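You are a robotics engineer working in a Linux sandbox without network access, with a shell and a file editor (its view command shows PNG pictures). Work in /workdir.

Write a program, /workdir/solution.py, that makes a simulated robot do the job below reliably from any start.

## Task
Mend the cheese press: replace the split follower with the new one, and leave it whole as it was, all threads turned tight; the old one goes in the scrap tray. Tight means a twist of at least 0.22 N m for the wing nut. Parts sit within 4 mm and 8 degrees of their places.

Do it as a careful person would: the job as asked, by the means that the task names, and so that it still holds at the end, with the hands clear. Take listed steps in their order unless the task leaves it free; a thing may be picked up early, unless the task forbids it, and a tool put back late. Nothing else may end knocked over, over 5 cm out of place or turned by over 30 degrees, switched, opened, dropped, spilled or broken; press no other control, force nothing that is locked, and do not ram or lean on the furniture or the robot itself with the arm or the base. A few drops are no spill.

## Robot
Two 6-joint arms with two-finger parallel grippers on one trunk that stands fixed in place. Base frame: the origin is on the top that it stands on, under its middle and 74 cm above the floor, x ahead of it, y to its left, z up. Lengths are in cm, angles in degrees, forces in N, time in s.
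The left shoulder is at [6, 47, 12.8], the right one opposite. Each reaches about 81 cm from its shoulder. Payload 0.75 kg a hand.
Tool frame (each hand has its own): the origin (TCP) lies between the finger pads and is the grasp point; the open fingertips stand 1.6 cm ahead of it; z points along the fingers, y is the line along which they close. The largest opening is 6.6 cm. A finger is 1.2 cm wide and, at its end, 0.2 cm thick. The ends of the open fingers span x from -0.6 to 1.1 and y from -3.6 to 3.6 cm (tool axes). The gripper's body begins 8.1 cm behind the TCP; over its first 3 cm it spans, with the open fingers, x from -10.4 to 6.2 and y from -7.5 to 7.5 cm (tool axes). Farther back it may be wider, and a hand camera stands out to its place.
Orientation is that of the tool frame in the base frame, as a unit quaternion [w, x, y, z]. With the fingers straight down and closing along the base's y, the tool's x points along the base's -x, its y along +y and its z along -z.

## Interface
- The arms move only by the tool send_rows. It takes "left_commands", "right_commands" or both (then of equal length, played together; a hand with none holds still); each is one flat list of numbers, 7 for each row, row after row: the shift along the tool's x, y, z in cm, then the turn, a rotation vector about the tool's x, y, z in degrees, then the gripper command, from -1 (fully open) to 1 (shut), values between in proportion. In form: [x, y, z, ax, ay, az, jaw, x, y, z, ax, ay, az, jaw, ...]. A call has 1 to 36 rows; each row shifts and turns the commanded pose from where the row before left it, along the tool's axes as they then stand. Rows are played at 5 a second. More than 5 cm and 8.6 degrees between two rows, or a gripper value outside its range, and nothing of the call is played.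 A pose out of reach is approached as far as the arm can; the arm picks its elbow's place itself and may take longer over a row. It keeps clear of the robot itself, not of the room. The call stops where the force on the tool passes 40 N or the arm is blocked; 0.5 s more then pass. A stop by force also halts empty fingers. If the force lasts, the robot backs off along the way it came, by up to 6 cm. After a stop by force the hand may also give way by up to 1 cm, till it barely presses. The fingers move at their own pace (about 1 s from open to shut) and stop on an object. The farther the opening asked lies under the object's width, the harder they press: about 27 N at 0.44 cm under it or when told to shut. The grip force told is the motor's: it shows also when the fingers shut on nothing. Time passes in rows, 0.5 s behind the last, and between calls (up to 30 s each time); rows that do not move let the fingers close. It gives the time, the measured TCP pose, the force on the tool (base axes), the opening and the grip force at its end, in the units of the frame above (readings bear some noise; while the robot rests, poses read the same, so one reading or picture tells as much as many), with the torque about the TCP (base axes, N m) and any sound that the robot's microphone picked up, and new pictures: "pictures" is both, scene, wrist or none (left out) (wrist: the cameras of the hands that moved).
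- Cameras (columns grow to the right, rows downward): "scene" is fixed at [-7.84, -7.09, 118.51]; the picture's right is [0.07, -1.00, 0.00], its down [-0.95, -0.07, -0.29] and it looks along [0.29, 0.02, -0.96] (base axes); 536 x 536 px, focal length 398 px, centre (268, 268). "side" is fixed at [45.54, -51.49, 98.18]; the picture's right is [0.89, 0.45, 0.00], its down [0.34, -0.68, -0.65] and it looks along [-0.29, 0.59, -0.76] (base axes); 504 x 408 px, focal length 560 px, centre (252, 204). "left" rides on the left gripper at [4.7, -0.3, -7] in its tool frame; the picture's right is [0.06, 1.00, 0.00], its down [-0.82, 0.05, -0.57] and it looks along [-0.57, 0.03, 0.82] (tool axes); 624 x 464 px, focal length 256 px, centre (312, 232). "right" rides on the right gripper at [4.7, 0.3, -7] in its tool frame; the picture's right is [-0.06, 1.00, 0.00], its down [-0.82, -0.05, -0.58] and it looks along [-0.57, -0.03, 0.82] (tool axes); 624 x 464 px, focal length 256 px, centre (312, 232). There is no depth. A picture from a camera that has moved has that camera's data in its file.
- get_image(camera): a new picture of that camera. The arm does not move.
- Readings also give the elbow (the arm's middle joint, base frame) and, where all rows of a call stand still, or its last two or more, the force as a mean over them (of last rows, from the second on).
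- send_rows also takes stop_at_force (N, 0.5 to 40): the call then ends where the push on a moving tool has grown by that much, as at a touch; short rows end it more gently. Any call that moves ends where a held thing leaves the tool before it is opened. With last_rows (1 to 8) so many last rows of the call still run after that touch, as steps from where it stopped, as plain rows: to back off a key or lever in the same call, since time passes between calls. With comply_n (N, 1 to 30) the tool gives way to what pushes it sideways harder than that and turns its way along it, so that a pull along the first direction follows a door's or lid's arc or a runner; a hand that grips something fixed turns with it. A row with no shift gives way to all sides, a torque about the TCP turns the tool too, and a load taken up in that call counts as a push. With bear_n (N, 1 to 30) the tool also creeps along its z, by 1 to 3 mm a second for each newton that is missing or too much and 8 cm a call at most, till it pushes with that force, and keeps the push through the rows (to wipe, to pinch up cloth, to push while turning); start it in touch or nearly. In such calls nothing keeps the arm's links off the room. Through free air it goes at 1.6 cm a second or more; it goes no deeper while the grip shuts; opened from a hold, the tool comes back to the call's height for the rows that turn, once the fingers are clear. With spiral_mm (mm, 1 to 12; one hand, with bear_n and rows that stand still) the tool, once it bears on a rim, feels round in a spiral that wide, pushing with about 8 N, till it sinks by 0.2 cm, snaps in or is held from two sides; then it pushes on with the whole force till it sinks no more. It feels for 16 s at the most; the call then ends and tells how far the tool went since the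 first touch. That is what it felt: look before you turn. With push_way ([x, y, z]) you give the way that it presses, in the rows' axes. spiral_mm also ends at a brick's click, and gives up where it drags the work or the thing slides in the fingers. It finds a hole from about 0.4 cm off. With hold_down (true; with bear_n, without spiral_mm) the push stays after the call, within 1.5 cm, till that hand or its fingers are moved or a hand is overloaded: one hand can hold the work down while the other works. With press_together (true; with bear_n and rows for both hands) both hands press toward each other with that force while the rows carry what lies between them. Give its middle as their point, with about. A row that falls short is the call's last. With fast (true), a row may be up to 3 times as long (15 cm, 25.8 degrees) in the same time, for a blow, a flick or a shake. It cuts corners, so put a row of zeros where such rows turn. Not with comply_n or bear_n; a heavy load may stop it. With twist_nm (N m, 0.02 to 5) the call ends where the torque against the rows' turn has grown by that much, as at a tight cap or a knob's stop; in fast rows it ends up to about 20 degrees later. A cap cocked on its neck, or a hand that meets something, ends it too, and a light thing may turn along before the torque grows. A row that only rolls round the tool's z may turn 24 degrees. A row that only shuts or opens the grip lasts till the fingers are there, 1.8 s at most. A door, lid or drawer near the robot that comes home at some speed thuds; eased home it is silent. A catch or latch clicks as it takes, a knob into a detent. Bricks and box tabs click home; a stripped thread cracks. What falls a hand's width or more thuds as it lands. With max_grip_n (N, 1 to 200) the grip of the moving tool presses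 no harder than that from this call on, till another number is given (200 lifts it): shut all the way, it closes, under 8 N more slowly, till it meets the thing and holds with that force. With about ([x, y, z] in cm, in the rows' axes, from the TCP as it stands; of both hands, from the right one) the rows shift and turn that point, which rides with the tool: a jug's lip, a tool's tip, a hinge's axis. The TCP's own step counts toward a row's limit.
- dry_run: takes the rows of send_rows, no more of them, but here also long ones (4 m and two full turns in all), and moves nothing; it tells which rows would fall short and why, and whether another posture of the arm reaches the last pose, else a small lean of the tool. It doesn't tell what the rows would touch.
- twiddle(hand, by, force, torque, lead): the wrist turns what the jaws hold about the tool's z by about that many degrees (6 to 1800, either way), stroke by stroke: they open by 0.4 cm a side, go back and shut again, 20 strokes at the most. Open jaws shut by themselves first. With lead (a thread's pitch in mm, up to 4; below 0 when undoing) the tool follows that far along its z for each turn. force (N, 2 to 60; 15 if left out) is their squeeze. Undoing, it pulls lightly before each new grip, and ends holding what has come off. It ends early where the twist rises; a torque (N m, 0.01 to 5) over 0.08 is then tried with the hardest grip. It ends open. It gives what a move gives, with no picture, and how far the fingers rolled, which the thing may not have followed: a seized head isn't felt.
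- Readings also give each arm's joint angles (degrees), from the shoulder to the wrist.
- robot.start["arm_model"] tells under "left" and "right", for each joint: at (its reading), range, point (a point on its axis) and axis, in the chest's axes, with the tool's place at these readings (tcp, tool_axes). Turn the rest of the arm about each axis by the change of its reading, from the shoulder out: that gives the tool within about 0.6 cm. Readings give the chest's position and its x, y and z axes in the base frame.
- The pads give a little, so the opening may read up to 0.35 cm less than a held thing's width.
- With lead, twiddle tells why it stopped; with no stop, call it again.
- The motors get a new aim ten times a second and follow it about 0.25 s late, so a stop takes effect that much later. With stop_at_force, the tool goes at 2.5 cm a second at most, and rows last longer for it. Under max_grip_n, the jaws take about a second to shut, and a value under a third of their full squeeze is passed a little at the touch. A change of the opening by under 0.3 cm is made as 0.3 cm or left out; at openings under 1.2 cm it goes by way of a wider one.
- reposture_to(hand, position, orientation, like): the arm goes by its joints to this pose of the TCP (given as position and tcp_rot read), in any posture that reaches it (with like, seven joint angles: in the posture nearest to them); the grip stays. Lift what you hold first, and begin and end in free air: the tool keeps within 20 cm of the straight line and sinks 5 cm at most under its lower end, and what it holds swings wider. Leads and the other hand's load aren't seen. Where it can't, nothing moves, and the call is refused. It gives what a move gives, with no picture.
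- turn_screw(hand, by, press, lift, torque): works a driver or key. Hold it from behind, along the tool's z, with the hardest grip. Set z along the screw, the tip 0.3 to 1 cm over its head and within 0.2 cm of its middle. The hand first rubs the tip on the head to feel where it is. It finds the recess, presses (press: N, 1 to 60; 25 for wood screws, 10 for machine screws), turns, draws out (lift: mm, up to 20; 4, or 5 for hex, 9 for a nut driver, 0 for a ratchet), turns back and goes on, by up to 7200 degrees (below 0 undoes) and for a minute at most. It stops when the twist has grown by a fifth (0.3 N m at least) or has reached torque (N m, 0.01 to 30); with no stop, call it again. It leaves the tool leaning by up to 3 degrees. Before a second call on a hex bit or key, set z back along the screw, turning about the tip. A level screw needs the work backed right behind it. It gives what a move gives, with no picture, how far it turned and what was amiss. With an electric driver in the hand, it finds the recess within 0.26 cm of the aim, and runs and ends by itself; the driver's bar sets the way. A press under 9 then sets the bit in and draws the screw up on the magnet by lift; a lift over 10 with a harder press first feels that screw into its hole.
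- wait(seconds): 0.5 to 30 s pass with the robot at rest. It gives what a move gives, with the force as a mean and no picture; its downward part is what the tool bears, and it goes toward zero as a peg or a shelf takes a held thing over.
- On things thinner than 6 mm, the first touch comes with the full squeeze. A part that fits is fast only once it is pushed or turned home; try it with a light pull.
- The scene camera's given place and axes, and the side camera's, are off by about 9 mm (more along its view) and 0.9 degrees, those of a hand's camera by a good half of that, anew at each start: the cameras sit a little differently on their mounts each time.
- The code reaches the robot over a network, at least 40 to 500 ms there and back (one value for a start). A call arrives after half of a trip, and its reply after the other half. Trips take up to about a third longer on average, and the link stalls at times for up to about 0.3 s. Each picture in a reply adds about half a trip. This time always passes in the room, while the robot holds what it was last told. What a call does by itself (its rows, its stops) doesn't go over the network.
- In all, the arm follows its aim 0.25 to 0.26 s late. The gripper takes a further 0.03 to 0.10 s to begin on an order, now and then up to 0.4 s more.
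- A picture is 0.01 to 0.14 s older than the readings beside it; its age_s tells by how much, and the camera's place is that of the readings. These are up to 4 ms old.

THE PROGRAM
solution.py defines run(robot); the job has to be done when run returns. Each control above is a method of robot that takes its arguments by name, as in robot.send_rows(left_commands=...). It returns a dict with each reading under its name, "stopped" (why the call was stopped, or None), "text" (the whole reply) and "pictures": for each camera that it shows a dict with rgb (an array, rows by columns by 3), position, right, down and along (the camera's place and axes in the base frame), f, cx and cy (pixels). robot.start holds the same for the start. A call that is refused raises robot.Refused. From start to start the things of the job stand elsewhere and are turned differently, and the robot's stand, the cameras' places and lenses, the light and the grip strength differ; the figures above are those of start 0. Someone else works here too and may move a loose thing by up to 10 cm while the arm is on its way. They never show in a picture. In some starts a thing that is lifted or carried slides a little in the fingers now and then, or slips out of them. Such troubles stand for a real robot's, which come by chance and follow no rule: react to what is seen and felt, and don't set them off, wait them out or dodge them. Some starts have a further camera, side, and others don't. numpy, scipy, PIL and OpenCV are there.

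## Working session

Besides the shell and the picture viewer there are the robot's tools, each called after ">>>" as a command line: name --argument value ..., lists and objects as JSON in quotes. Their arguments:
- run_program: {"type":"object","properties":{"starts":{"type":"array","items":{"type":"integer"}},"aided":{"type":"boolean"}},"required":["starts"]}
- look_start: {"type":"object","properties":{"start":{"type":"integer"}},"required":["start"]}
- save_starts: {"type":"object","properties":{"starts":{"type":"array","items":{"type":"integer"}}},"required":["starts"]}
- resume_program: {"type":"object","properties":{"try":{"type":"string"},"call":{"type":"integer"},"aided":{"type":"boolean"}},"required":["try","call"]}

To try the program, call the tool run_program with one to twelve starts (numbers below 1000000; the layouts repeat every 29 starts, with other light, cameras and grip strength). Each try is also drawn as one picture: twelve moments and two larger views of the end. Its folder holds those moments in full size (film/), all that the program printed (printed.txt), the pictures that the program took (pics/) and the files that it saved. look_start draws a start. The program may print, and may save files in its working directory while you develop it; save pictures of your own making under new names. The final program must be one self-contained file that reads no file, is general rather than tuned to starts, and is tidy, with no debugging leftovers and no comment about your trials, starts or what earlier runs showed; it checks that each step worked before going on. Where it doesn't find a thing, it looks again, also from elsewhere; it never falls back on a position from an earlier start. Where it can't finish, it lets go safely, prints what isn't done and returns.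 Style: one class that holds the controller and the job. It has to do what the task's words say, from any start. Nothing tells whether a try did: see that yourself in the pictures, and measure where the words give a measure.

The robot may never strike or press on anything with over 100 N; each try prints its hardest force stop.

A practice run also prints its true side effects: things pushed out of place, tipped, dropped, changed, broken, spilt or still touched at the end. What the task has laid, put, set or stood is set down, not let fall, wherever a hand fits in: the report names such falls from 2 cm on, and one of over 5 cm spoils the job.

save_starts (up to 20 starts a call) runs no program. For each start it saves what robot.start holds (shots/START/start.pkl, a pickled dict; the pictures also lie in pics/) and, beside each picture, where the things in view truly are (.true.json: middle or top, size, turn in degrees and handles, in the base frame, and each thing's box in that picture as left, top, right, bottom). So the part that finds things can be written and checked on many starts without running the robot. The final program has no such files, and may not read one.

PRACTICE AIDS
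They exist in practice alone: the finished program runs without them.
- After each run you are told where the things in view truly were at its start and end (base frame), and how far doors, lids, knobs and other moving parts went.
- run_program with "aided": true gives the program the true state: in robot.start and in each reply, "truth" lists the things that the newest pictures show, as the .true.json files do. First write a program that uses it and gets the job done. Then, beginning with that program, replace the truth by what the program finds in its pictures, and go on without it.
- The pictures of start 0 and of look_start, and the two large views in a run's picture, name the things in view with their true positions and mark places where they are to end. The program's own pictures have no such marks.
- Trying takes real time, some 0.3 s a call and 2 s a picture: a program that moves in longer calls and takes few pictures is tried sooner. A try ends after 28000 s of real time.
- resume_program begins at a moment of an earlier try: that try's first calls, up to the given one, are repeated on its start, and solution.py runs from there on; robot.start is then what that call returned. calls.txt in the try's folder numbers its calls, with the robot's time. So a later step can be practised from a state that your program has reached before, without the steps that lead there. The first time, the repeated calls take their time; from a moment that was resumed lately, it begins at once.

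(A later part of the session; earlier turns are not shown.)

```bash
cd /workdir; ls; wc -l src/*; cat src/a_head.py src/b_model.py
```

```text
dev
pics
runs
shots
solution.py
src
src_bak_012
src_bak_013
src_bak_016
start0
  368 src/a_head.py
  165 src/b_model.py
  204 src/c_see.py
  165 src/d_map.py
  142 src/e_move.py
  332 src/f_job.py
 1376 total
"""Mend the cheese press: swap its split follower for the new one.

The wing nuts, the bar and the pusher block are set down on the table, the
split follower goes into the scrap tray, and the press is built up again round
the new one.

Arms, cameras and parts form one model with a common Kalman filter. Each picture
corrects it: the model's outlines are fitted to the edges seen. That yields the
parts' places, how they sit in the fingers, and the errors of the arms' joints
and the cameras' mounts. Lengths are in cm; poses are 4 x 4 matrices.
"""
import itertools
import operator
from collections import defaultdict
from contextlib import suppress
from functools import partial
from types import SimpleNamespace

import cv2
import numpy as np
from scipy import ndimage
from scipy.spatial import ConvexHull
from scipy.spatial.transform import Rotation

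DEG = np.pi / 180
inv = np.linalg.inv
norm = np.linalg.norm
first = operator.itemgetter(0)

# The robot.
HANDS = ("left", "right")
JOINTS = [0, 1, 3, 4, 5, 6]  # which of the seven readings are real joints
STICTION = np.array([0.15, 0.6, 0.36, 0.14, 0.16, 0.17]) * DEG  # how far each joint trails its aim
JOINT_ERROR = np.array([0.8, 0.6, 0.8, 2.5, 2.5, 2.5]) * DEG
ROLL_LIMIT = 172.0
FULL_OPENING = 6.6
FINGERTIP = np.array([0.42, 0.0, 1.62])  # middle of the fingertips in the tool frame
LINK_LENGTH, LINK_RADIUS = 30.3, 3.0  # upper arm and forearm
HAND_LENGTH = 20.0  # wrist to TCP
WRIST_REACH = 58.6  # shoulder to wrist with the elbow still bent
HAND_OUTLINE = np.array([(x, side * y, z) for side in (1, -1) for x, y, z in (
    (6.2, 1, -7), (3, 4, -6), (3, 7.5, -6), (-3, 7.5, -6), (-3, 4, -6), (-7, 2.2, -8), (-10.6, 2.2, -8))])
FINGERS_DOWN = np.diag([-1.0, 1.0, -1.0, 1.0])
REST = np.array([24.0, 0.0, 19.0])  # an idle hand's place, from its shoulder
MAST_FOOT, MAST_LEAN, MAST_RADIUS = (0, 0, 8.3), (0, -20 * DEG, 0), 2.2  # the trunk's camera mast
CONTACT_FORCE = 14.0  # N; more than the joints' friction feigns

# The way of working.
ATTEMPTS = 6  # at each step of the job
UNKNOWN_HEIGHT = 27.0  # allowed for whatever else stands on the table
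VANTAGE_HEIGHT = 28.0  # of the fingertips, when looking over the table
QUARTERS = [(22, 22), (22, -22), (-12, 22), (-12, -22)]  # of the table, searched one by one

# The press. Its x runs along the bar; a part's origin is the middle of its foot.
NUTS = ("first nut", "second nut")
FOLLOWERS = ("split follower", "new follower")
SEATS = {
    "pan": (0, 0, 3.0), "mould": (0, 0, 3.4), "split follower": (0, 0, 9.0),
    "new follower": (0, 0, 9.0), "block": (0, 0, 10.2), "bar": (0, 0, 15.2),
    "first nut": (10, 0, 17.0), "second nut": (-10, 0, 17.0),
}
TOLERANCE = 0.4  # how far a part may sit from its place
STUD_TOP = 18.5
TRAY_FLOOR = 0.4
THREAD_PITCH, THREAD_TURNS = 0.125, 6.0
TIGHT_TORQUE, JAM_TORQUE = 0.36, 0.9  # N m

# Colours (RGB) in a picture exposed for the table top.
COLOURS = {
    "table": (200, 140, 85), "pale": (285, 240, 170), "wood": (232, 162, 92),
    "white": (280, 258, 228), "steel": (215, 198, 170), "dark": (100, 80, 60),
    "hole": (95, 62, 38), "brass": (160, 112, 40), "red": (205, 62, 52),
    "black": (38, 34, 30), "grey": (172, 133, 96), "beech": (265, 190, 112),
}
SHADES = np.array([0.0, -0.24, -0.75])  # log brightness of a top, a flank and a bore
CHANNELS = np.array([[0.4, 0.4, 0.4], [4, -4, 0], [0, 3, -3]], np.float32).T  # brightness and two hues
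SEEN, FOUND, SURE = 0.3, 0.42, 0.6  # shares of an outline that a picture has to show


class Setback(Exception):
    """A step went wrong in a way that another go may put right."""


class Unfinished(Exception):
    """The job can't be completed."""


# --------------------------------------------------------------------- poses

def rigid(shift=(0, 0, 0), turn=(0, 0, 0)):
    pose = np.eye(4)
    pose[:3, :3] = cv2.Rodrigues(np.array(turn, float))[0]
    pose[:3, 3] = shift
    return pose


def upright(point, yaw=0.0):
    return rigid(point, (0, 0, yaw * DEG))


def tipped(angle, height=0.0):
    return rigid((0, 0, height), (angle * DEG, 0, 0))


def carry(pose, points):
    return np.asarray(points, float) @ pose[:3, :3].T + pose[:3, 3]


def unit(vectors):
    return vectors / (norm(vectors, axis=-1, keepdims=True) + 1e-12)


def wrap(angle, period=360.0):
    return (angle + period / 2) % period - period / 2


def bearing(vector):
    return np.arctan2(vector[1], vector[0]) / DEG


def yaw_of(pose):
    return bearing(pose[:2, 0])


def tilt_of(pose):
    return np.arccos(np.clip(pose[2, 2], -1, 1)) / DEG


def turn_of(pose):
    return Rotation.from_matrix(pose[:3, :3]).as_rotvec()


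def adjoint(pose):
    """Maps a small shift and turn in the pose's own axes to a twist in the base frame."""
    axes = pose[:3, :3]
    return np.block([[axes, np.cross(pose[:3, 3], axes.T).T], [np.zeros((3, 3)), axes]])


def spread(shift, turn):
    """Standard deviations of a pose, from cm and degrees (one number or three each)."""
    return np.r_[np.broadcast_to(shift, 3), np.broadcast_to(turn, 3) * DEG]


def lattice(*axes):
    return np.stack(np.meshgrid(*axes, indexing="ij"), -1).reshape(-1, len(axes)).astype(float)


def steps(extent, step):
    """Evenly spaced values from -extent to extent."""
    return np.arange(-int(extent / step), int(extent / step) + 1) * step


def raised(pose, height):
    return rigid((0, 0, height)) @ pose


def stance(point, heading, lean=0.0):
    """The tool's pose with the fingertips at a point, its camera looking along `heading`."""
    return upright(point, heading) @ rigid(turn=(0, -lean * DEG, 0)) @ FINGERS_DOWN @ rigid(-FINGERTIP)


def to_polar(shoulder, pose):
    """A tool's pose as radius, azimuth, height, roll and two angles of tilt."""
    offset = pose[:2, 3] - shoulder[:2]
    local = inv(upright(pose[:3, 3], bearing(offset))) @ pose @ FINGERS_DOWN
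    tilt = unit(np.cross((0, 0, 1), local[:3, 2])) * tilt_of(local)
    return np.r_[norm(offset), bearing(offset), pose[2, 3], yaw_of(rigid(turn=-tilt * DEG) @ local), tilt[:2]]


def from_polar(shoulder, polar):
    radius, azimuth, height, roll, *tilt = polar
    return (upright((*shoulder[:2], 0), azimuth) @ rigid((radius, 0, height), np.r_[tilt, 0] * DEG)
            @ upright((0, 0, 0), roll) @ FINGERS_DOWN)


MAP_CORNER, MAP_SHAPE = np.array([-40, -64, 0]), (105, 129, 50)  # the workspace, in cells of 1 cm
MAP_POINTS = MAP_CORNER + lattice(range(MAP_SHAPE[0]), range(MAP_SHAPE[1]), [0])


def look_up(chart, points):
    """A flat or solid map's values at these points."""
    cells = np.moveaxis(points - MAP_CORNER, -1, 0)[:chart.ndim]
    return ndimage.map_coordinates(chart, cells, order=1, mode="nearest")


# -------------------------------------------------------------------- solids

def prism(colour, corners, traced=True):
    """A convex solid. Only the outlines of traced solids are sought in pictures."""
    corners = np.array(corners, float)
    planes = np.unique(ConvexHull(corners).equations.round(6), axis=0)
    on = abs(corners @ planes[:, :3].T + planes[:, 3]) < 1e-4
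    lines = [(corners[i], corners[j]) for i, j in itertools.combinations(range(len(corners)), 2)
             if (on[i] & on[j]).sum() > 1]
    return SimpleNamespace(colour=colour, traced=traced, planes=planes, lines=lines)


def box(colour, x, y, z, traced=True):
    return prism(colour, lattice(x, y, z), traced)


def drum(colour, radius, z, bore=0.0, at=(0, 0), traced=True):
    """An upright cylinder or tube."""
    return SimpleNamespace(colour=colour, traced=traced, planes=None, radius=radius, bore=bore,
                           z=np.array(z, float), at=np.array(at, float))


def finger_solids(opening):
    end = [(0.94, 0, 1.62), (-0.1, 0, 1.62), (0.94, 0.05, 1.62), (-0.1, 0.05, 1.62)]
    waist = [(1.48, 0.18, -1), (-0.9, 0.18, -1), (1.48, 1.1, -1), (-0.9, 1.1, -1)]
    root = [(2.6, 0.3, -5), (-2.3, 0.3, -5), (3.1, 4.5, -5), (-2.3, 4.5, -5)]
    return [prism("black", [(x, side * (opening / 2 + y), z) for x, y, z in corners], traced)
            for side in (1, -1) for corners, traced in ((end + waist, True), (waist + root, False))]


WING = [(0.62, 0.5), (0.62, 1.25), (1.5, 2.35), (1.85, 2.5), (2.2, 2.15), (2.1, 1.5), (1.3, 0.65)]
NUT = [drum("brass", 0.9, (0, 1.2), 0.43)] + [
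    prism("brass", [(side * x, y, z) for x, z in WING for y in (-0.2, 0.2)]) for side in (1, -1)]
SOLIDS = {
    "mast": [drum("black", MAST_RADIUS, (0, 60), traced=False)],
    "stand": [drum("black", 4.8, (0, 8), traced=False)]
    + [drum("black", radius, (0, height), at=(6, y), traced=False)
       for radius, height in ((10.5, 1), (7.5, 8), (5, 17)) for y in (47, -47)]
    + [box("black", (-14.5, 6), (y - 5.5, y + 5.5), (0, 7), traced=False) for y in (47, -47)],
    "tray": [box("red", (-7.7, 7.7), (-7.7, 7.7), (0, TRAY_FLOOR), traced=False)]
    + [box("red", *sides, (0, 2.5)) for wall in ((-7.95, -7.7), (7.7, 7.95))
       for sides in itertools.permutations((wall, (-7.4, 7.4)))],
    "base": [box("pale", (-12.5, 12.5), (-8, 8), (0, 2.9))]
    + [drum("hole", 0.35, (3, 3.9), at=at) for at in lattice((-5.07, 5.07), (-5.07, 5.07))]
    + [drum("steel", 0.4, (3, STUD_TOP - 0.08), at=(x, 0)) for x in (-10, 10)],
    "pan": [drum("steel", 6.6, (0, 1.6), 6.2), drum("dark", 6.2, (0, 0.4), traced=False)],
    "mould": [drum("white", 5.6, (0, 8), 5.2), drum("dark", 5.2, (0, 5.5), traced=False),
              drum("pale", 4.9, (0, 5.6), traced=False)],
    "split follower": [drum("grey", 5, (0, 1.2)), drum("grey", 1, (1.2, 3.1), traced=False)],
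    "new follower": [drum("pale", 5, (0, 1.2)), drum("pale", 1, (1.2, 3.1), traced=False)],
    "block": [drum("wood", 2.42, (0.15, 4.97)), drum("hole", 1.2, (0.13, 0.16))],
    "bar": [box("beech", (-12.2, 12.2), (-1.59, 1.59), (0, 1.8))]
    + [drum("hole", 0.6, (1.79, 1.81), at=(x, 0)) for x in (-10, 10)],
    "first nut": NUT,
    "second nut": NUT,
}

# How the parts are handled. tips: the fingertips' height over the foot; width: what they grip;
# opening: how wide they come; entry: the height at which the foot enters the press;
# toppled: how else the part may come to rest; waist: where on its axis it is gripped then.
PARTS = {
    **dict.fromkeys(NUTS, SimpleNamespace(
        length=4.4, breadth=1.8, height=2.5, round=False, tips=0.3, width=1.8, opening=4.4, entry=STUD_TOP,
        toppled=[tipped(90, 0.9), tipped(119, 1.37)], waist=0.15)),
    **dict.fromkeys(FOLLOWERS, SimpleNamespace(
        length=10, breadth=10, height=3.1, round=True, tips=1.6, width=2.0, opening=5.0, entry=11.4,
        toppled=[])),
    "bar": SimpleNamespace(
        length=24.4, breadth=3.2, height=1.8, round=False, tips=0.35, width=3.2, opening=5.6, entry=STUD_TOP,
        toppled=[tipped(90, 1.6)], waist=0.9),
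    "block": SimpleNamespace(
        length=4.8, breadth=4.8, height=5.0, round=True, tips=3.0, width=4.8, opening=FULL_OPENING, entry=12.1,
        toppled=[tipped(90, 2.42), tipped(179.9, 5)], waist=2.5),
}
LENGTHS = {"base": 25, "tray": 16, **{name: part.length for name, part in PARTS.items()}}
SYMMETRIES = {"tray": 90, **dict.fromkeys(("base", "bar", *NUTS), 180)}  # the rest are round
TONES = np.log(np.array(list(COLOURS.values())) + 15.0)


def strike(solid, origin, ways, up):
    """Where rays first meet a solid: the distance, and the face as an index into SHADES."""
    if solid.planes is not None:
        facing = ways @ solid.planes[:, :3].T + 1e-12
        cuts = -(solid.planes[:, :3] @ origin + solid.planes[:, 3]) / facing
        entries = np.where(facing < 0, cuts, -np.inf)
        near, far = entries.max(1), np.where(facing > 0, cuts, np.inf).min(1)
        face = (solid.planes[entries.argmax(1), :3] @ up < 0.6).astype(int)
    else:
        offset = origin[:2] - solid.at
        flat = (ways[:, :2] ** 2).sum(1) + 1e-12
        middle = -ways[:, :2] @ offset / flat
        outer, inner = (np.sqrt(np.maximum(middle ** 2 - (offset @ offset - r * r) / flat, 0))
                        for r in (solid.radius, solid.bore))
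        ends = (solid.z[:, None] - origin[2]) / (ways[:, 2] + 1e-12)
        near, far = np.maximum(ends.min(0), middle - outer), np.minimum(ends.max(0), middle + outer)
        in_bore = abs(near - middle) < inner
        face = np.where(in_bore, 2, (near == ends.min(0)) == (abs(up[2]) < 0.6))
        near = np.where(in_bore, middle + inner, near)
    return np.where((near < far) & (near > 0), near, np.inf), face


def outline(solid, eye, spacing):
    """Points and tangents on a solid's edges and flanks, `spacing` radians apart as seen from `eye`."""
    points, tangents = [], []
    if solid.planes is not None:
        lines = solid.lines
    else:
        lines = []
        offset = eye[:2] - solid.at
        if norm(offset) > solid.radius:
            for side in (1, -1):
                angle = bearing(offset) * DEG + side * np.arccos(solid.radius / norm(offset))
                foot = solid.at + solid.radius * np.array([np.cos(angle), np.sin(angle)])
                lines.append([np.r_[foot, z] for z in solid.z])
        for radius, z in zip((solid.radius, solid.radius, solid.bore), solid.z[[0, 1, 1]]):
            if radius:
                count = np.clip(2 * np.pi * radius / spacing / norm(np.r_[offset, eye[2] - z]), 8, 90)
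                angle = np.linspace(0, 2 * np.pi, int(count), endpoint=False)
                cos, sin = np.cos(angle), np.sin(angle)
                points.append(np.c_[solid.at + radius * np.c_[cos, sin], np.full_like(cos, z)])
                tangents.append(np.c_[-sin, cos, np.zeros_like(cos)])
    for a, b in lines:
        count = int(np.clip(norm(unit(b - eye) - unit(a - eye)) / spacing, 1, 40))
        points.append(a + (np.arange(count)[:, None] + 0.5) / count * (b - a))
        tangents.append(np.tile(unit(b - a), (count, 1)))
    return np.vstack(points), np.vstack(tangents)


# ------------------------------------------------------------------ pictures

def camera_pose(picture):
    axes = np.array([picture["right"], picture["down"], picture["along"]]).T
    return rigid(picture["position"], Rotation.from_matrix(axes).as_rotvec())


def make_view(camera, picture):
    image = cv2.GaussianBlur(np.asarray(picture["rgb"], np.float32), (0, 0), 0.8) + 15
    return SimpleNamespace(eye=camera + " eye", image=image, tones=np.log(image), focal=picture["f"],
                           centre=np.array([picture["cx"], picture["cy"]]) - 0.5,
                           size=np.array(image.shape[1::-1]))


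def sample(image, pixels):
    """The image's colours at an (n, m, 2) array of pixels."""
    return cv2.remap(image, pixels.astype(np.float32), None, cv2.INTER_LINEAR,
                     borderMode=cv2.BORDER_REPLICATE)


def inside(view, pixels, margin=4):
    return ((pixels > margin) & (pixels < view.size - 1 - margin)).all(-1)


def subset(edges, keep):
    return SimpleNamespace(**{key: value[keep] for key, value in vars(edges).items()})


def nearest_edges(view, edges, reach):
    """Seeks across each outline point, within its `reach` in pixels, the step in colour that
    the model expects. Returns the distances in pixels and weights, 0 where there is none."""
    along = steps(reach.max() + 2.5, 0.5)
    line = np.sqrt(sample(view.image, edges.pixel[:, None] + along[:, None] * edges.normal[:, None]))
    change = 2 * (line[:, 4:] - line[:, :-4]) / line.mean(1, keepdims=True)
    rise = np.maximum(*((change * unit(edges.step + side * edges.light)[:, None]).sum(2) for side in (1, -1)))
    along, before, peak, after = along[3:-3], rise[:, :-2], rise[:, 1:-1], rise[:, 2:]
    expected, hue = 0.5 * norm(edges.step, axis=1)[:, None], 0.6 * (edges.step @ CHANNELS[:, 1:])[:, None]
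    misfit = norm(2 * np.log(line[:, 6:] / line[:, :-6]) @ CHANNELS[:, 1:] - hue, axis=2)
    found = (peak >= before) & (peak >= after) & (peak > 0.03 + 0.12 * expected) & (abs(along) < reach[:, None])
    doubt = (along / reach[:, None]) ** 2 + (misfit / (0.1 + 0.6 * norm(hue, axis=2))) ** 2
    best = np.arange(len(reach)), (found * np.minimum(peak, 1.5 * expected) * np.exp(-doubt)).argmax(1)
    curve = np.maximum(2 * peak[best] - before[best] - after[best], 1e-6)
    distance = along[best[1]] + 0.25 * (after[best] - before[best]) / curve
    return np.where(found[best], distance, 0), found[best] * np.minimum(peak[best] / 0.3, 1)


def likeness(view, edges, pixels, gap):
    """How well the picture shows the outline at each of many places (n, points, 2), up to 1."""
    ahead = sample(view.tones, pixels + gap * edges.normal)
    behind = sample(view.tones, pixels - gap * edges.normal)
    seen, expected = (ahead - behind) @ CHANNELS, edges.step @ CHANNELS
    agreement = 2 * (seen * expected).sum(2) / ((seen ** 2).sum(2) + (expected ** 2).sum(1))
    return (np.maximum(agreement, 0) ** 2 * inside(view, pixels)).mean(1)


class PressMender:
    """The controller and the job."""

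    def __init__(self, robot):
        self.robot = robot
        start = robot.start
        chest = np.eye(4)
        chest[:3, :3], chest[:3, 3] = np.array(start["chest axes"]).T, start["chest position"]
        self.arms = {hand: self.describe_arm(start["arm_model"][hand], chest) for hand in HANDS}
        names = [hand + tail for hand in HANDS for tail in (" arm", "", " eye")] + ["scene eye", *SOLIDS]
        self.nodes = {name: SimpleNamespace(parent=None, local=np.eye(4), solids=[],
                                            slot=slice(6 * i, 6 * i + 6))
                      for i, name in enumerate(names)}
        self.covariance = 1e-10 * np.eye(6 * len(names))
        self.table = self.clutter = np.zeros(MAP_SHAPE[:2], bool)
        self.spots = {}  # places on the table kept free for parts
        self.lost = set()  # things that have to be found again
        self.fallen = set()  # parts that fell and haven't been picked up since
        self.hand = HANDS[0]  # the one that moved last
        self.targets = []  # where to put the held part, in the order to be tried
        self.turns = dict.fromkeys(NUTS, 0.0)  # how far each nut is backed off
        self.read(start)
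        self.place("stand", None, np.eye(4), spread(0.01, 0.01))
        self.place("mast", "stand", rigid(MAST_FOOT, MAST_LEAN), spread(0.01, 0.01))
        self.place("scene eye", None, camera_pose(start["pictures"]["scene"]), spread((1, 1, 2), 0.8))
        for hand in HANDS:
            mount = inv(self.pose(hand + " arm")) @ camera_pose(start["pictures"][hand])
            self.loosen(hand + " arm", JOINT_ERROR)
            self.place(hand, hand + " arm", np.eye(4), spread(0.08, 0.2))
            self.place(hand + " eye", hand, mount, spread(0.6, 0.35))

    # ------------------------------------------------------------ kinematics

    @staticmethod
    def describe_arm(model, chest):
        tool = rigid(model["tcp"], Rotation.from_matrix(np.array(model["tool_axes"]).T).as_rotvec())
        points = carry(chest, np.array(model["point"])[JOINTS])
        rest = np.array(model["at"])[JOINTS] * DEG
        return SimpleNamespace(
            points=points, axes=unit(np.array(model["axis"])[JOINTS] @ chest[:3, :3].T), rest=rest,
            tool=chest @ tool, shoulder=points[1], angles=rest, errors=np.zeros(6), lag=np.zeros(6),
            jaw=-1.0, opening=FULL_OPENING, force=np.zeros(3), twist=0.0)

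    def forward(self, hand, angles):
        """The tool's pose at these joint angles, and each joint's twist in the base frame."""
        arm = self.arms[hand]
        pose, axes, points = np.eye(4), [], []
        for axis, point, angle in zip(arm.axes, arm.points, angles - arm.rest):
            axes.append(pose[:3, :3] @ axis)
            points.append(carry(pose, point))
            joint = rigid(turn=axis * angle)
            joint[:3, 3] = point - joint[:3, :3] @ point
            pose = pose @ joint
        return pose @ arm.tool, np.c_[np.cross(points, axes), axes].T

    def inverse(self, hand, goal, angles):
        """The joint angles near `angles` that give the tool this pose."""
        for _ in range(12):
            pose, twists = self.forward(hand, angles)
            gap = inv(pose) @ goal
            change = np.linalg.lstsq(twists, adjoint(pose) @ np.r_[gap[:3, 3], turn_of(gap)], rcond=1e-5)[0]
            angles = angles + np.clip(change, -0.2, 0.2)
            if abs(change).max() < 1e-4:
                break
        return angles

    def read(self, reply):
        for hand, arm in self.arms.items():
            w, x, y, z = reply[hand + "_tcp_rot"]
            pose = rigid(reply[hand + "_position"], Rotation.from_quat([x, y, z, w]).as_rotvec())
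            angles = np.array(reply[hand + "_joint angles"])[JOINTS] * DEG
            angles = (angles + self.inverse(hand, pose, angles)) / 2
            # What the joint errors don't explain holds only near the posture where it was seen.
            kept = np.exp(-norm((angles - arm.angles) / np.array([25, 25, 25, 25, 25, 90]) / DEG))
            tool = self.nodes[hand]
            tool.local = rigid(kept * tool.local[:3, 3], kept * turn_of(tool.local))
            self.covariance[tool.slot] *= kept
            self.covariance[:, tool.slot] *= kept
            self.loosen(hand, np.sqrt(1 - kept ** 2) * spread(0.08, 0.2))
            self.loosen(hand + " arm", np.sqrt(1 - kept ** 2) * JOINT_ERROR / 25)
            arm.lag = arm.lag + arm.angles - angles
            arm.angles, arm.opening = angles, reply[hand + "_gripper_width"]
            arm.force, arm.twist = np.array(reply[hand + "_wrist_force"]), reply[hand + "_ft_torque"][2]
        return reply

    # ------------------------------------------------------------- the model

    def pose(self, name):
        """Where a hand, camera or part truly is, as far as known."""
        if name is None:
            return np.eye(4)
        if name.endswith(" arm"):
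            arm = self.arms[name.split()[0]]
            return self.forward(name.split()[0], arm.angles + arm.errors)[0]
        return self.pose(self.nodes[name].parent) @ self.nodes[name].local

    def position(self, name):
        return self.pose(name)[:3, 3]

    def sensitivity(self, name):
        """A node's twist in the base frame for a change in each of the filter's states."""
        if name is None:
            return np.zeros((6, len(self.covariance)))
        node = self.nodes[name]
        twists = self.sensitivity(node.parent)
        if name.endswith(" arm"):
            arm = self.arms[name.split()[0]]
            twists[:, node.slot] = self.forward(name.split()[0], arm.angles + arm.errors)[1]
        else:
            twists[:, node.slot] = adjoint(self.pose(name))
        return twists

    def family(self, name):
        """A node and all that rides on it."""
        return [name] + [member for child, node in self.nodes.items() if node.parent == name
                         for member in self.family(child)]

    def loosen(self, name, deviations):
        """Adds to a node's uncertainty; for things, along the base's axes."""
        slot = self.nodes[name].slot
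        axes = np.kron(np.eye(2), self.pose(name)[:3, :3]) if name in SOLIDS else np.eye(6)
        self.covariance[slot, slot] += axes.T @ np.diag(deviations ** 2) @ axes

    def place(self, name, parent, local, deviations):
        """Sets a node anew, forgetting what was known of it."""
        node = self.nodes[name]
        node.parent, node.local, node.solids = parent, local, SOLIDS.get(name, [])
        self.covariance[node.slot] = self.covariance[:, node.slot] = 0
        self.loosen(name, deviations)

    def hand_on(self, name, parent, deviations):
        """Lets a part ride on another parent from where it now is."""
        node, pose = self.nodes[name], self.pose(name)
        change = np.eye(len(self.covariance))
        change[node.slot] = inv(adjoint(pose)) @ (self.sensitivity(name) - self.sensitivity(parent))
        self.covariance = change @ self.covariance @ change.T
        node.parent, node.local = parent, inv(self.pose(parent)) @ pose
        self.loosen(name, deviations)

    def correct(self, change):
        for name, node in self.nodes.items():
            if name.endswith(" arm"):
                arm = self.arms[name.split()[0]]
                arm.errors = arm.errors + change[node.slot]
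            else:
                node.local = node.local @ rigid(change[node.slot][:3], change[node.slot][3:])

    def assume(self, name, local, deviations):
        """Tells the filter how a part must sit on its parent, and how strictly in each direction."""
        node = self.nodes[name]
        gap = inv(node.local) @ local
        gain = self.covariance[:, node.slot] @ inv(self.covariance[node.slot, node.slot] + np.diag(deviations ** 2))
        self.correct(gain @ np.r_[gap[:3, 3], turn_of(gap)])
        self.covariance = self.covariance - gain @ self.covariance[node.slot]

    def snapshot(self):
        return ([vars(item).copy() for item in (*self.nodes.values(), *self.arms.values())],
                self.covariance.copy())

    def restore(self, snapshot):
        for item, fields in zip((*self.nodes.values(), *self.arms.values()), snapshot[0]):
            vars(item).update(fields)
        self.covariance = snapshot[1].copy()
```

```bash
cd /workdir; cat src/c_see.py
```

```text
    # ---------------------------------------------------------------- seeing

    def picture(self, camera):
        for hand in HANDS:
            self.nodes[hand].solids = finger_solids(self.arms[hand].opening) if hand == camera else []
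        return make_view(camera, self.robot.get_image(camera=camera)["pictures"][camera])

    def project(self, view, points):
        seen = carry(inv(self.pose(view.eye)), points)
        return seen[..., :2] / np.maximum(seen[..., 2:], 1e-3) * view.focal + view.centre

    def rays(self, view, pixels):
        return unit(np.c_[(pixels - view.centre) / view.focal, np.ones(len(pixels))]
                    @ self.pose(view.eye)[:3, :3].T)

    def render(self, view, pixels, names):
        """The distance and tone that the model shows at these pixels; the table lies behind all."""
        eye, ways = self.position(view.eye), self.rays(view, pixels)
        depth, tone = np.full(len(ways), np.inf), np.tile(TONES[0], (len(ways), 1))
        for name in names:
            back = inv(self.pose(name))
            for solid in self.nodes[name].solids:
                distance, face = strike(solid, carry(back, eye), ways @ back[:3, :3].T, back[:3, 2])
                nearer = distance < depth
                depth[nearer] = distance[nearer]
                shade = SHADES[face[nearer], None] * (solid.colour not in ("black", "brass", "red"))
                tone[nearer] = TONES[list(COLOURS).index(solid.colour)] + shade
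        return depth, tone

    def edges(self, view, names, hiding=None, spacing=4):
        """The points of these things' outlines that a view should show."""
        eye = self.position(view.eye)
        points, tangents, owners = [np.zeros((0, 3))], [np.zeros((0, 3))], []
        for name in names:
            pose = self.pose(name)
            for solid in self.nodes[name].solids:
                if solid.traced:
                    point, tangent = outline(solid, carry(inv(pose), eye), spacing / view.focal)
                    points.append(carry(pose, point))
                    tangents.append(tangent @ pose[:3, :3].T)
                    owners += [name] * len(point)
        point, tangent = np.vstack(points), np.vstack(tangents)
        pixel = self.project(view, point)
        normal = unit(self.project(view, point + 0.01 * tangent) - pixel) @ [[0, 1], [-1, 0]]
        edges = SimpleNamespace(point=point, across=np.cross(tangent, point - eye), pixel=pixel, normal=normal,
                                owner=np.array(owners, str))
        edges = subset(edges, inside(view, pixel))
        probes = np.vstack([edges.pixel + side * edges.normal for side in (0, 1.5, -1.5)])
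        depth, tone = self.render(view, probes, hiding or list(self.nodes))
        count = len(edges.pixel)
        edges.step = tone[count:2 * count] - tone[2 * count:]
        shiny = np.isin(edges.owner, (*NUTS, "tray"))[:, None]  # these may look dark or bright
        edges.step -= 0.9 * shiny * edges.step.mean(1, keepdims=True)
        edges.light = np.where(shiny, 0.1, 0.3)  # what light and shade may add to a step
        shown = depth[:count] > norm(edges.point - eye, axis=1) - 0.01
        return subset(edges, shown & (norm(edges.step, axis=1) > 0.15))

    def slopes(self, view, edges):
        """How far each outline point moves across itself, in pixels, for a change in each state."""
        eye = self.pose(view.eye)
        seen = carry(inv(eye), edges.point)
        across = edges.normal * view.focal / seen[:, 2:]
        gradient = np.c_[across, -(across * seen[:, :2]).sum(1) / seen[:, 2]] @ eye[:3, :3].T
        per_twist = np.c_[gradient, np.cross(edges.point, gradient)]
        slopes = -per_twist @ self.sensitivity(view.eye)
        for name in set(edges.owner):
            own = edges.owner == name
            slopes[own] += per_twist[own] @ self.sensitivity(name)
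        return slopes

    def fit(self, view, names=None):
        """Corrects the model by a picture. Returns the share of each thing's outline that was found."""
        names, shares = names or list(self.nodes), defaultdict(float)
        prior, total = inv(self.covariance), np.zeros(len(self.covariance))
        for limit in (14, 8, 5, 3, 3):
            edges = self.edges(view, names)
            if not len(edges.point):
                return shares
            slopes = self.slopes(view, edges)
            reach = np.clip(3 * np.sqrt(((slopes @ self.covariance) * slopes).sum(1)), 3, limit)
            distance, strength = nearest_edges(view, edges, reach)
            miss = distance
            for scale in np.geomspace(1, 0.22, 6):
                weighted = slopes.T * (strength / 4 / (1 + (miss / (scale * reach)) ** 2) ** 2)
                information = weighted @ slopes + prior
                change = np.linalg.solve(information, weighted @ distance - prior @ total)
                miss = distance - slopes @ change
            self.correct(change)
            total += change
        covariance = inv(information)
        self.covariance = (covariance + covariance.T) / 2
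        found = (strength > 0) & (abs(miss) < 1.5)
        for name in map(str, set(edges.owner)):
            own = np.isin(edges.owner, self.family(name))
            shares[name] = self.share(view, name, subset(edges, own), found[own])
        return shares

    def share(self, view, name, edges, found):
        """How much of a thing's outline was found: of the edges across its length or of those
        along it, whichever is less. Edges count for little if their colours are wrong."""
        contrast = np.minimum(norm(edges.step, axis=1, keepdims=True), 0.8)
        weights = contrast * unit(edges.across @ self.pose(name)[:3, :2]) ** 2
        overall = (found @ weights).sum() / (weights.sum() + 2)
        return min(*(found @ weights + 1.5 * overall) / (weights.sum(0) + 1.5),
                   2.2 * likeness(view, edges, edges.pixel[None], 2.5)[0])

    def lock_on(self, view, names, moves):
        """Tries many rigid moves of an outline, and lets the filter account for the best one."""
        edges = self.edges(view, names, spacing=10)
        if len(edges.point) < 10:
            return
        pixels = self.project(view, np.array([carry(move, edges.point) for move in moves]))
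        distance = ((pixels[likeness(view, edges, pixels, 3).argmax()] - edges.pixel) * edges.normal).sum(1)
        slopes = self.slopes(view, edges)
        self.correct(np.linalg.solve(slopes.T @ slopes + 100 * inv(self.covariance), slopes.T @ distance))

    def search(self, view, name, poses, shifts, deviations, hiding=None):
        """Tries a thing in each of these poses with each of these shifts, and fits the model from
        the likeliest ones. Returns the best share of its outline, and the model for that."""
        node, before, scores, outcomes = self.nodes[name], self.snapshot(), [], []
        back, step = inv(self.pose(node.parent)), norm(np.diff(shifts, axis=0), axis=1).min()
        gap = max(0.7 * step * view.focal / norm(poses[0][:3, 3] - self.position(view.eye)), 2.5)
        for pose in poses:
            self.place(name, node.parent, back @ pose, deviations)
            edges = self.edges(view, self.family(name), hiding, spacing=6)
            edges = subset(edges, slice(None, None, len(edges.point) // 90 + 1))
            pixels = self.project(view, edges.point + shifts[:, None])
            scores.append(likeness(view, edges, pixels, gap) if len(edges.point) > 5 else np.zeros(len(shifts)))
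        scores = np.array(scores) * (1 - 0.15 * norm(shifts, axis=1) / norm(shifts, axis=1).max())
        for _ in range(4):
            i, j = np.unravel_index(scores.argmax(), scores.shape)
            scores[:, norm(shifts - shifts[j], axis=1) < 4 * step] = 0
            self.place(name, node.parent, back @ rigid(shifts[j]) @ poses[i], deviations)
            outcomes.append((self.fit(view)[name], self.snapshot()))
            self.restore(before)
        return max(outcomes, key=first)

    def refit(self, view, name):
        """Fits the model with more play for one thing. Returns its share, and the model."""
        self.loosen(name, spread((0.3, 0.3, 0.01), (0.05, 0.05, 50 / LENGTHS[name])))
        return self.fit(view)[name], self.snapshot()

    def search_nearby(self, view, name):
        """Searches for a thing that may have shifted a little where it stands, or slid in the fingers."""
        pose, parent = self.pose(name), self.nodes[name].parent
        pivot, turns = rigid(pose[:3, 3]), steps(10, 1) * (40 / LENGTHS[name]) if name in SYMMETRIES else [0]
        if parent in HANDS:
            shifts, deviations = lattice([0], [0], steps(1.5, 0.15)), spread((0.15, 0.15, 0.4), (1, 1, 6))
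            if name == "bar":
                pivot = self.pose(parent) @ rigid(FINGERTIP - (0, 0, 0.6), (90 * DEG, 0, 0))
        else:
            shifts, deviations = lattice(steps(2, 0.2), steps(2, 0.2), [0]), spread((1, 1, 0.03), (0.1, 0.1, 8))
        poses = [pivot @ upright((0, 0, 0), turn) @ inv(pivot) @ pose for turn in turns]
        return self.search(view, name, poses, shifts, deviations)

    def find(self, view, name, point, extent):
        """Seeks a thing up to `extent` from a point. One that fell may lie on others, and on any
        side. Returns the best share of its outline, and the model for that."""
        before, fallen, long = self.snapshot(), name in self.fallen, LENGTHS[name] > 6
        span = steps(extent, min(LENGTHS[name] / 12.5, 0.8))
        places, heights = (*point[:2], 0) + lattice(span, span, [0]), self.heights(name)
        places[:, 2] = look_up(ndimage.grey_opening(heights, 3), places.round())
        twins = [self.position(nut) for nut in NUTS if nut != name]
        places = places[inside(view, self.project(view, places)) & (places[:, 2] < (12 if fallen else 1))
                        & (norm(places[:, None] - twins, axis=2) > 3).all(1)]
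        outcomes, self.nodes[name].parent = [(0, before)], None
        tilt = 10 if fallen and name != "block" else 0.02
        deviations = spread((10, 10, 1 if fallen and long else 0.03), (tilt, tilt, 10))
        for rest in [np.eye(4), *(PARTS[name].toppled if fallen else [])] if len(places) > 9 else []:
            period = SYMMETRIES.get(name, 1) if abs(rest[2, 2]) > 0.9 else 360
            middle = np.median(places, 0)
            poses = [upright(middle, yaw) @ rest for yaw in np.arange(0, period, 7.5 if long else 15)]
            outcomes.append(self.search(view, name, poses, places - middle, deviations, self.family(name)))
        self.restore(before)
        return max(outcomes, key=first)

    def recognise(self, view, names):
        """Brings the model up to date by a picture. Returns those of the things that it doesn't show."""
        for name in ("base", "tray", *PARTS):
            if self.nodes[name].parent is None:
                self.loosen(name, spread((0.1, 0.1, 0.001), (0.001, 0.001, 0.4)))
            elif self.nodes[name].parent in HANDS:
                self.loosen(name, spread((0.03, 0.03, 0.15), (0.5, 0.5, 20 / LENGTHS[name])))
        before = self.snapshot()
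        shares, model = self.fit(view), self.snapshot()
        weakest = min(names, key=lambda name: shares[name])
        held = self.nodes[weakest].parent in HANDS
        for enough, remedy in ((SURE, self.refit), (SURE if held else FOUND, self.search_nearby)):
            if shares[weakest] < enough:
                self.restore(before)
                share, other = remedy(view, weakest)
                if share > max(shares[weakest] + 0.1, FOUND):
                    shares[weakest], model = share, other
        missing = [name for name in names if shares[name] < SEEN]
        self.restore(before if missing else model)
        return missing

    def sight(self, hand, *names):
        """Takes a picture, and makes sure that it shows these things where they should be."""
        missing = self.recognise(self.picture(hand), names)
        self.lost = self.lost.difference(names).union(missing)
        if missing:
            raise Setback(f"the {missing[0]} isn't seen where it should be")
```

```bash
cd /workdir; cat src/d_map.py
```

```text
    # -------------------------------------------------------------- planning

    def chart(self, views):
        """Maps the table top, and what else stands on it, by the wood's colour."""
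        shape = MAP_SHAPE[:2]
        table, foreign = np.zeros(shape, bool), np.zeros(shape, bool)
        sure = (norm(MAP_POINTS - self.position("base"), axis=1) < 20).reshape(shape)
        for view in views:
            eye, pixels = self.position(view.eye), self.project(view, MAP_POINTS)
            shown = inside(view, pixels) & np.isinf(self.render(view, pixels, self.nodes)[0])
            shown &= norm(MAP_POINTS - eye, axis=1) < 1.35 * eye[2]
            shown = ndimage.binary_erosion(shown.reshape(shape), iterations=2, border_value=1)
            warmth = sample(view.tones, pixels.reshape(*shape, 2)) @ [1, 0, -1]
            if (shown & sure).sum() > 30:
                warmth /= np.percentile(warmth[shown & sure], 65)
                table |= ndimage.binary_opening(shown & (warmth > 0.8) & (warmth < 1.5), np.ones((4, 4)))
                patches = ndimage.label(table)[0]
                table &= np.bincount(patches.ravel())[patches] > 100
                foreign |= shown & (warmth < 0.55)
                sure = table
        hull = cv2.convexHull(cv2.findNonZero(table.astype(np.uint8)))
        top = cv2.fillConvexPoly(np.zeros(shape, np.uint8), hull, 1)
        clutter = top & foreign & ~table
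        for change, size in ((cv2.MORPH_CLOSE, 3), (cv2.MORPH_OPEN, 5), (cv2.MORPH_CLOSE, 17)):
            clutter = cv2.morphologyEx(clutter, change, np.ones((size, size), np.uint8))
        self.table, self.clutter = top > clutter, clutter > 0

    def heights(self, without):
        """How high things stand over each cell of the table, one of them left out."""
        left_out = ("mast", *self.family(without)) if without else ("mast",)
        heights, sky = UNKNOWN_HEIGHT * self.clutter.ravel(), np.array([0, 0, 1e4])
        for name in SOLIDS:
            back = inv(self.pose(name))
            near = np.flatnonzero((norm(carry(back, MAP_POINTS)[:, :2], axis=1) < 16) | (name == "stand"))
            for solid in self.nodes[name].solids if name not in left_out else []:
                for corner in lattice((-0.25, 0.25), (-0.25, 0.25), [0]):
                    ways = unit(MAP_POINTS[near] + corner - sky)
                    distance = strike(solid, carry(back, sky), ways @ back[:3, :3].T, back[:3, 2])[0]
                    heights[near] = np.maximum(heights[near], sky[2] + distance * ways[:, 2])
        return heights.reshape(MAP_SHAPE[:2])

    def room(self, without):
        """The distance from each cell of the workspace to the nearest obstacle."""
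        heights = self.heights(without)
        heights[:, [0, -1]] = np.inf
        room = ndimage.distance_transform_edt(np.arange(MAP_SHAPE[2]) > heights[..., None] + 0.5)
        cells = carry(inv(self.pose("mast")), MAP_CORNER + lattice(*map(range, MAP_SHAPE)))
        return np.minimum(room, norm(cells[:, :2], axis=1).reshape(MAP_SHAPE) - MAST_RADIUS)

    def footprint(self, name):
        """Points on the rim of a part's foot, and its middle."""
        part = PARTS[name]
        points = lattice(np.linspace(-0.5, 0.5, 9), (-0.5, 0, 0.5), [0])
        return (unit(points) / 2 if part.round else points) * (part.length, part.breadth, 0)

    def clearance(self, hand, poses, room, load=()):
        """How near the hand, its arm and these further points come to anything, at each pose."""
        shoulder = self.arms[hand].shoulder
        points = np.array([(0, 0, -HAND_LENGTH), *HAND_OUTLINE, *load])
        points = np.einsum("nij,pj->pni", poses[:, :3, :3], points) + poses[:, :3, 3]
        half = (points[0] - shoulder) / 2
        upward = unit([0, 0, 1] - unit(half) * unit(half)[:, 2:])
        bend = upward * np.sqrt(np.maximum(LINK_LENGTH ** 2 - (half ** 2).sum(1, keepdims=True), 0))
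        links = np.array([shoulder + (1 + t) * half + (1 - abs(t)) * bend for t in np.linspace(-0.5, 1, 10)])
        return np.minimum(look_up(room, points).min(0), look_up(room, links).min(0) - LINK_RADIUS)

    def strain(self, hand, points, heading, lean, room, rise):
        """How awkward it is to work with the fingertips at each of these points, and `rise` above."""
        pose, offsets = stance((0, 0, 0), heading, lean), points - self.arms[hand].shoulder
        poses = np.tile(pose, (len(points), 1, 1))
        poses[:, :3, 3] += points
        gap = self.clearance(hand, poses, room)
        reach = norm(offsets + carry(pose, (0, 0, -HAND_LENGTH)) + (0, 0, rise), axis=1)
        azimuth = bearing(offsets.T)
        roll = abs(wrap(heading - azimuth))
        cost = (np.maximum(abs(reach - 36) - 13, 0) ** 2 / 25 + np.maximum(5 - gap, 0) ** 3 / 2
                + (roll / 100) ** 4 + (azimuth / 140) ** 4 + lean / 5)
        cramped = (offsets[:, 2] < 0) & (norm(offsets[:, :2], axis=1) < 14 + np.minimum(roll / 8 + lean / 3, 7))
        possible = (reach < WRIST_REACH) & (roll < (40 if lean else 167)) & (abs(azimuth) < 160) & (gap > 0.3)
        return np.where(possible & ~cramped, cost, np.inf)

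    def route(self, name, goal):
        """Chooses the hand, the grasp and the pose with which a part best goes to its goal:
        the "press", the "tray", the "table", or a "relay" spot that both hands reach."""
        part, pose, room = PARTS[name], self.pose(name), self.room(name)
        tips, circle = np.array([0, 0, part.tips]), np.arange(-180, 180, 15.0)
        parent, fixed = {"press": "base", "tray": "tray"}.get(goal), goal == "press" and name == "bar"
        if parent:
            points = carry(self.pose(parent), [self.seat(name) if goal == "press" else (0, 0, TRAY_FLOOR)])
            crowding = np.zeros((len(circle), 1))
        else:
            points, crowding = self.free_spots(name, circle)
        grips = circle if part.round else np.array([0.0, 180.0])
        headings = yaw_of(self.pose("base")) + grips if fixed else circle

        def strains(hand, feet, headings, lean):
            rise = part.entry + 1.5 - feet[0, 2] if feet[0, 2] > 6 else 6
            return np.array([self.strain(hand, feet + tips, heading, lean, room, rise) for heading in headings])

        if not len(points):
            return None
        leans = (0, 7, 14, 21) if name in FOLLOWERS else (0,)
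        puts = {(hand, lean): strains(hand, points, headings, lean) for hand in HANDS for lean in leans}
        best = SimpleNamespace(cost=np.inf)
        for (hand, lean), put in puts.items():
            take = strains(hand, pose[None, :3, 3], yaw_of(pose) + grips, lean)
            cost = put + take if fixed else put + take.min() + crowding
            if goal == "relay":
                cost = cost + np.min([other.min(0) for key, other in puts.items() if key[0] != hand], 0)
            i, j = np.unravel_index(cost.argmin(), cost.shape)
            if cost[i, j] < best.cost:
                grip = grips[i if fixed else take.argmin()]
                best = SimpleNamespace(
                    cost=cost[i, j], hand=hand, grasp=stance(tips, grip, lean), goal=goal, parent=parent,
                    local=inv(self.pose(parent)) @ upright(points[j], headings[i] - grip))
        if np.isinf(best.cost):
            return None
        if not parent:
            self.spots[name] = best.local
        return best

    def free_spots(self, name, yaws):
        """Points on the table, and how crowded the part would lie there at each of these yaws."""
        free = self.table & (self.heights(name) < 0.3)
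        for other, pose in self.spots.items():
            if other != name:
                extent = np.array([PARTS[other].length, PARTS[other].breadth]) / 2
                free &= (abs(carry(inv(pose), MAP_POINTS)[:, :2]) > extent).any(1).reshape(free.shape)
        margins = ndimage.distance_transform_edt(free)
        points = MAP_POINTS[(margins.ravel() > 3) & (MAP_POINTS.sum(1) % 2 == 0)]
        margin = np.array([look_up(margins, points[:, None] + carry(upright((0, 0, 0), yaw), self.footprint(name))).min(1)
                           for yaw in yaws])
        cost = np.maximum(5.5 - margin, 0) ** 2 / 2 + norm(points - self.position("base"), axis=1) / 20
        return points, np.where(margin > 1.5, cost, np.inf)

    def window(self, nut):
        """The hand for a nut, and the middle heading of the half turn that it best rolls through."""
        room, point, options = self.room(nut), carry(self.pose("base"), [SEATS[nut]]), []
        for hand, roll in itertools.product(HANDS, steps(75, 7.5)):
            heading = bearing(point[0] - self.arms[hand].shoulder) + roll
            cost = sum(self.strain(hand, point, heading + turn, 0, room, 3.5)[0] for turn in steps(90, 15))
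            options.append((cost, hand, heading))
        cost, hand, heading = min(options)
        if np.isinf(cost):
            raise Unfinished(f"the {nut} is out of reach")
        return hand, heading

    def beside(self, hand, pose):
        """A pose a little to the freer side of this one, where the load doesn't hide its place."""
        poses = np.array([pose @ rigid((0, side, 0)) for side in (3, -3)])
        gaps = np.minimum(self.clearance(hand, poses, self.room(self.held(hand))), 3)
        return poses[(gaps - norm(poses[:, :3, 3] - self.arms[hand].shoulder, axis=1) / 10).argmax()]

    def vantages(self, point, hands=HANDS):
        """Up to four hands and poses from which to look down on a point from different sides."""
        room, options, chosen = self.room(None), [], []
        for hand, heading, distance in itertools.product(hands, range(0, 360, 15), (5, 12, 19, 26)):
            tips = carry(upright((*point[:2], VANTAGE_HEIGHT), heading), [(-distance, 0, 0)])
            cost = self.strain(hand, tips, heading, 0, room, 0)[0] + distance / 4
            options.append((cost, hand, heading, tips[0]))
        for cost, hand, heading, tips in sorted(options, key=first):
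            if np.isfinite(cost) and all(abs(wrap(heading - other)) > 40 for _, other, _ in chosen):
                chosen.append((hand, heading, tips))
        return [(hand, stance(tips, heading)) for hand, heading, tips in chosen[:4]]
```

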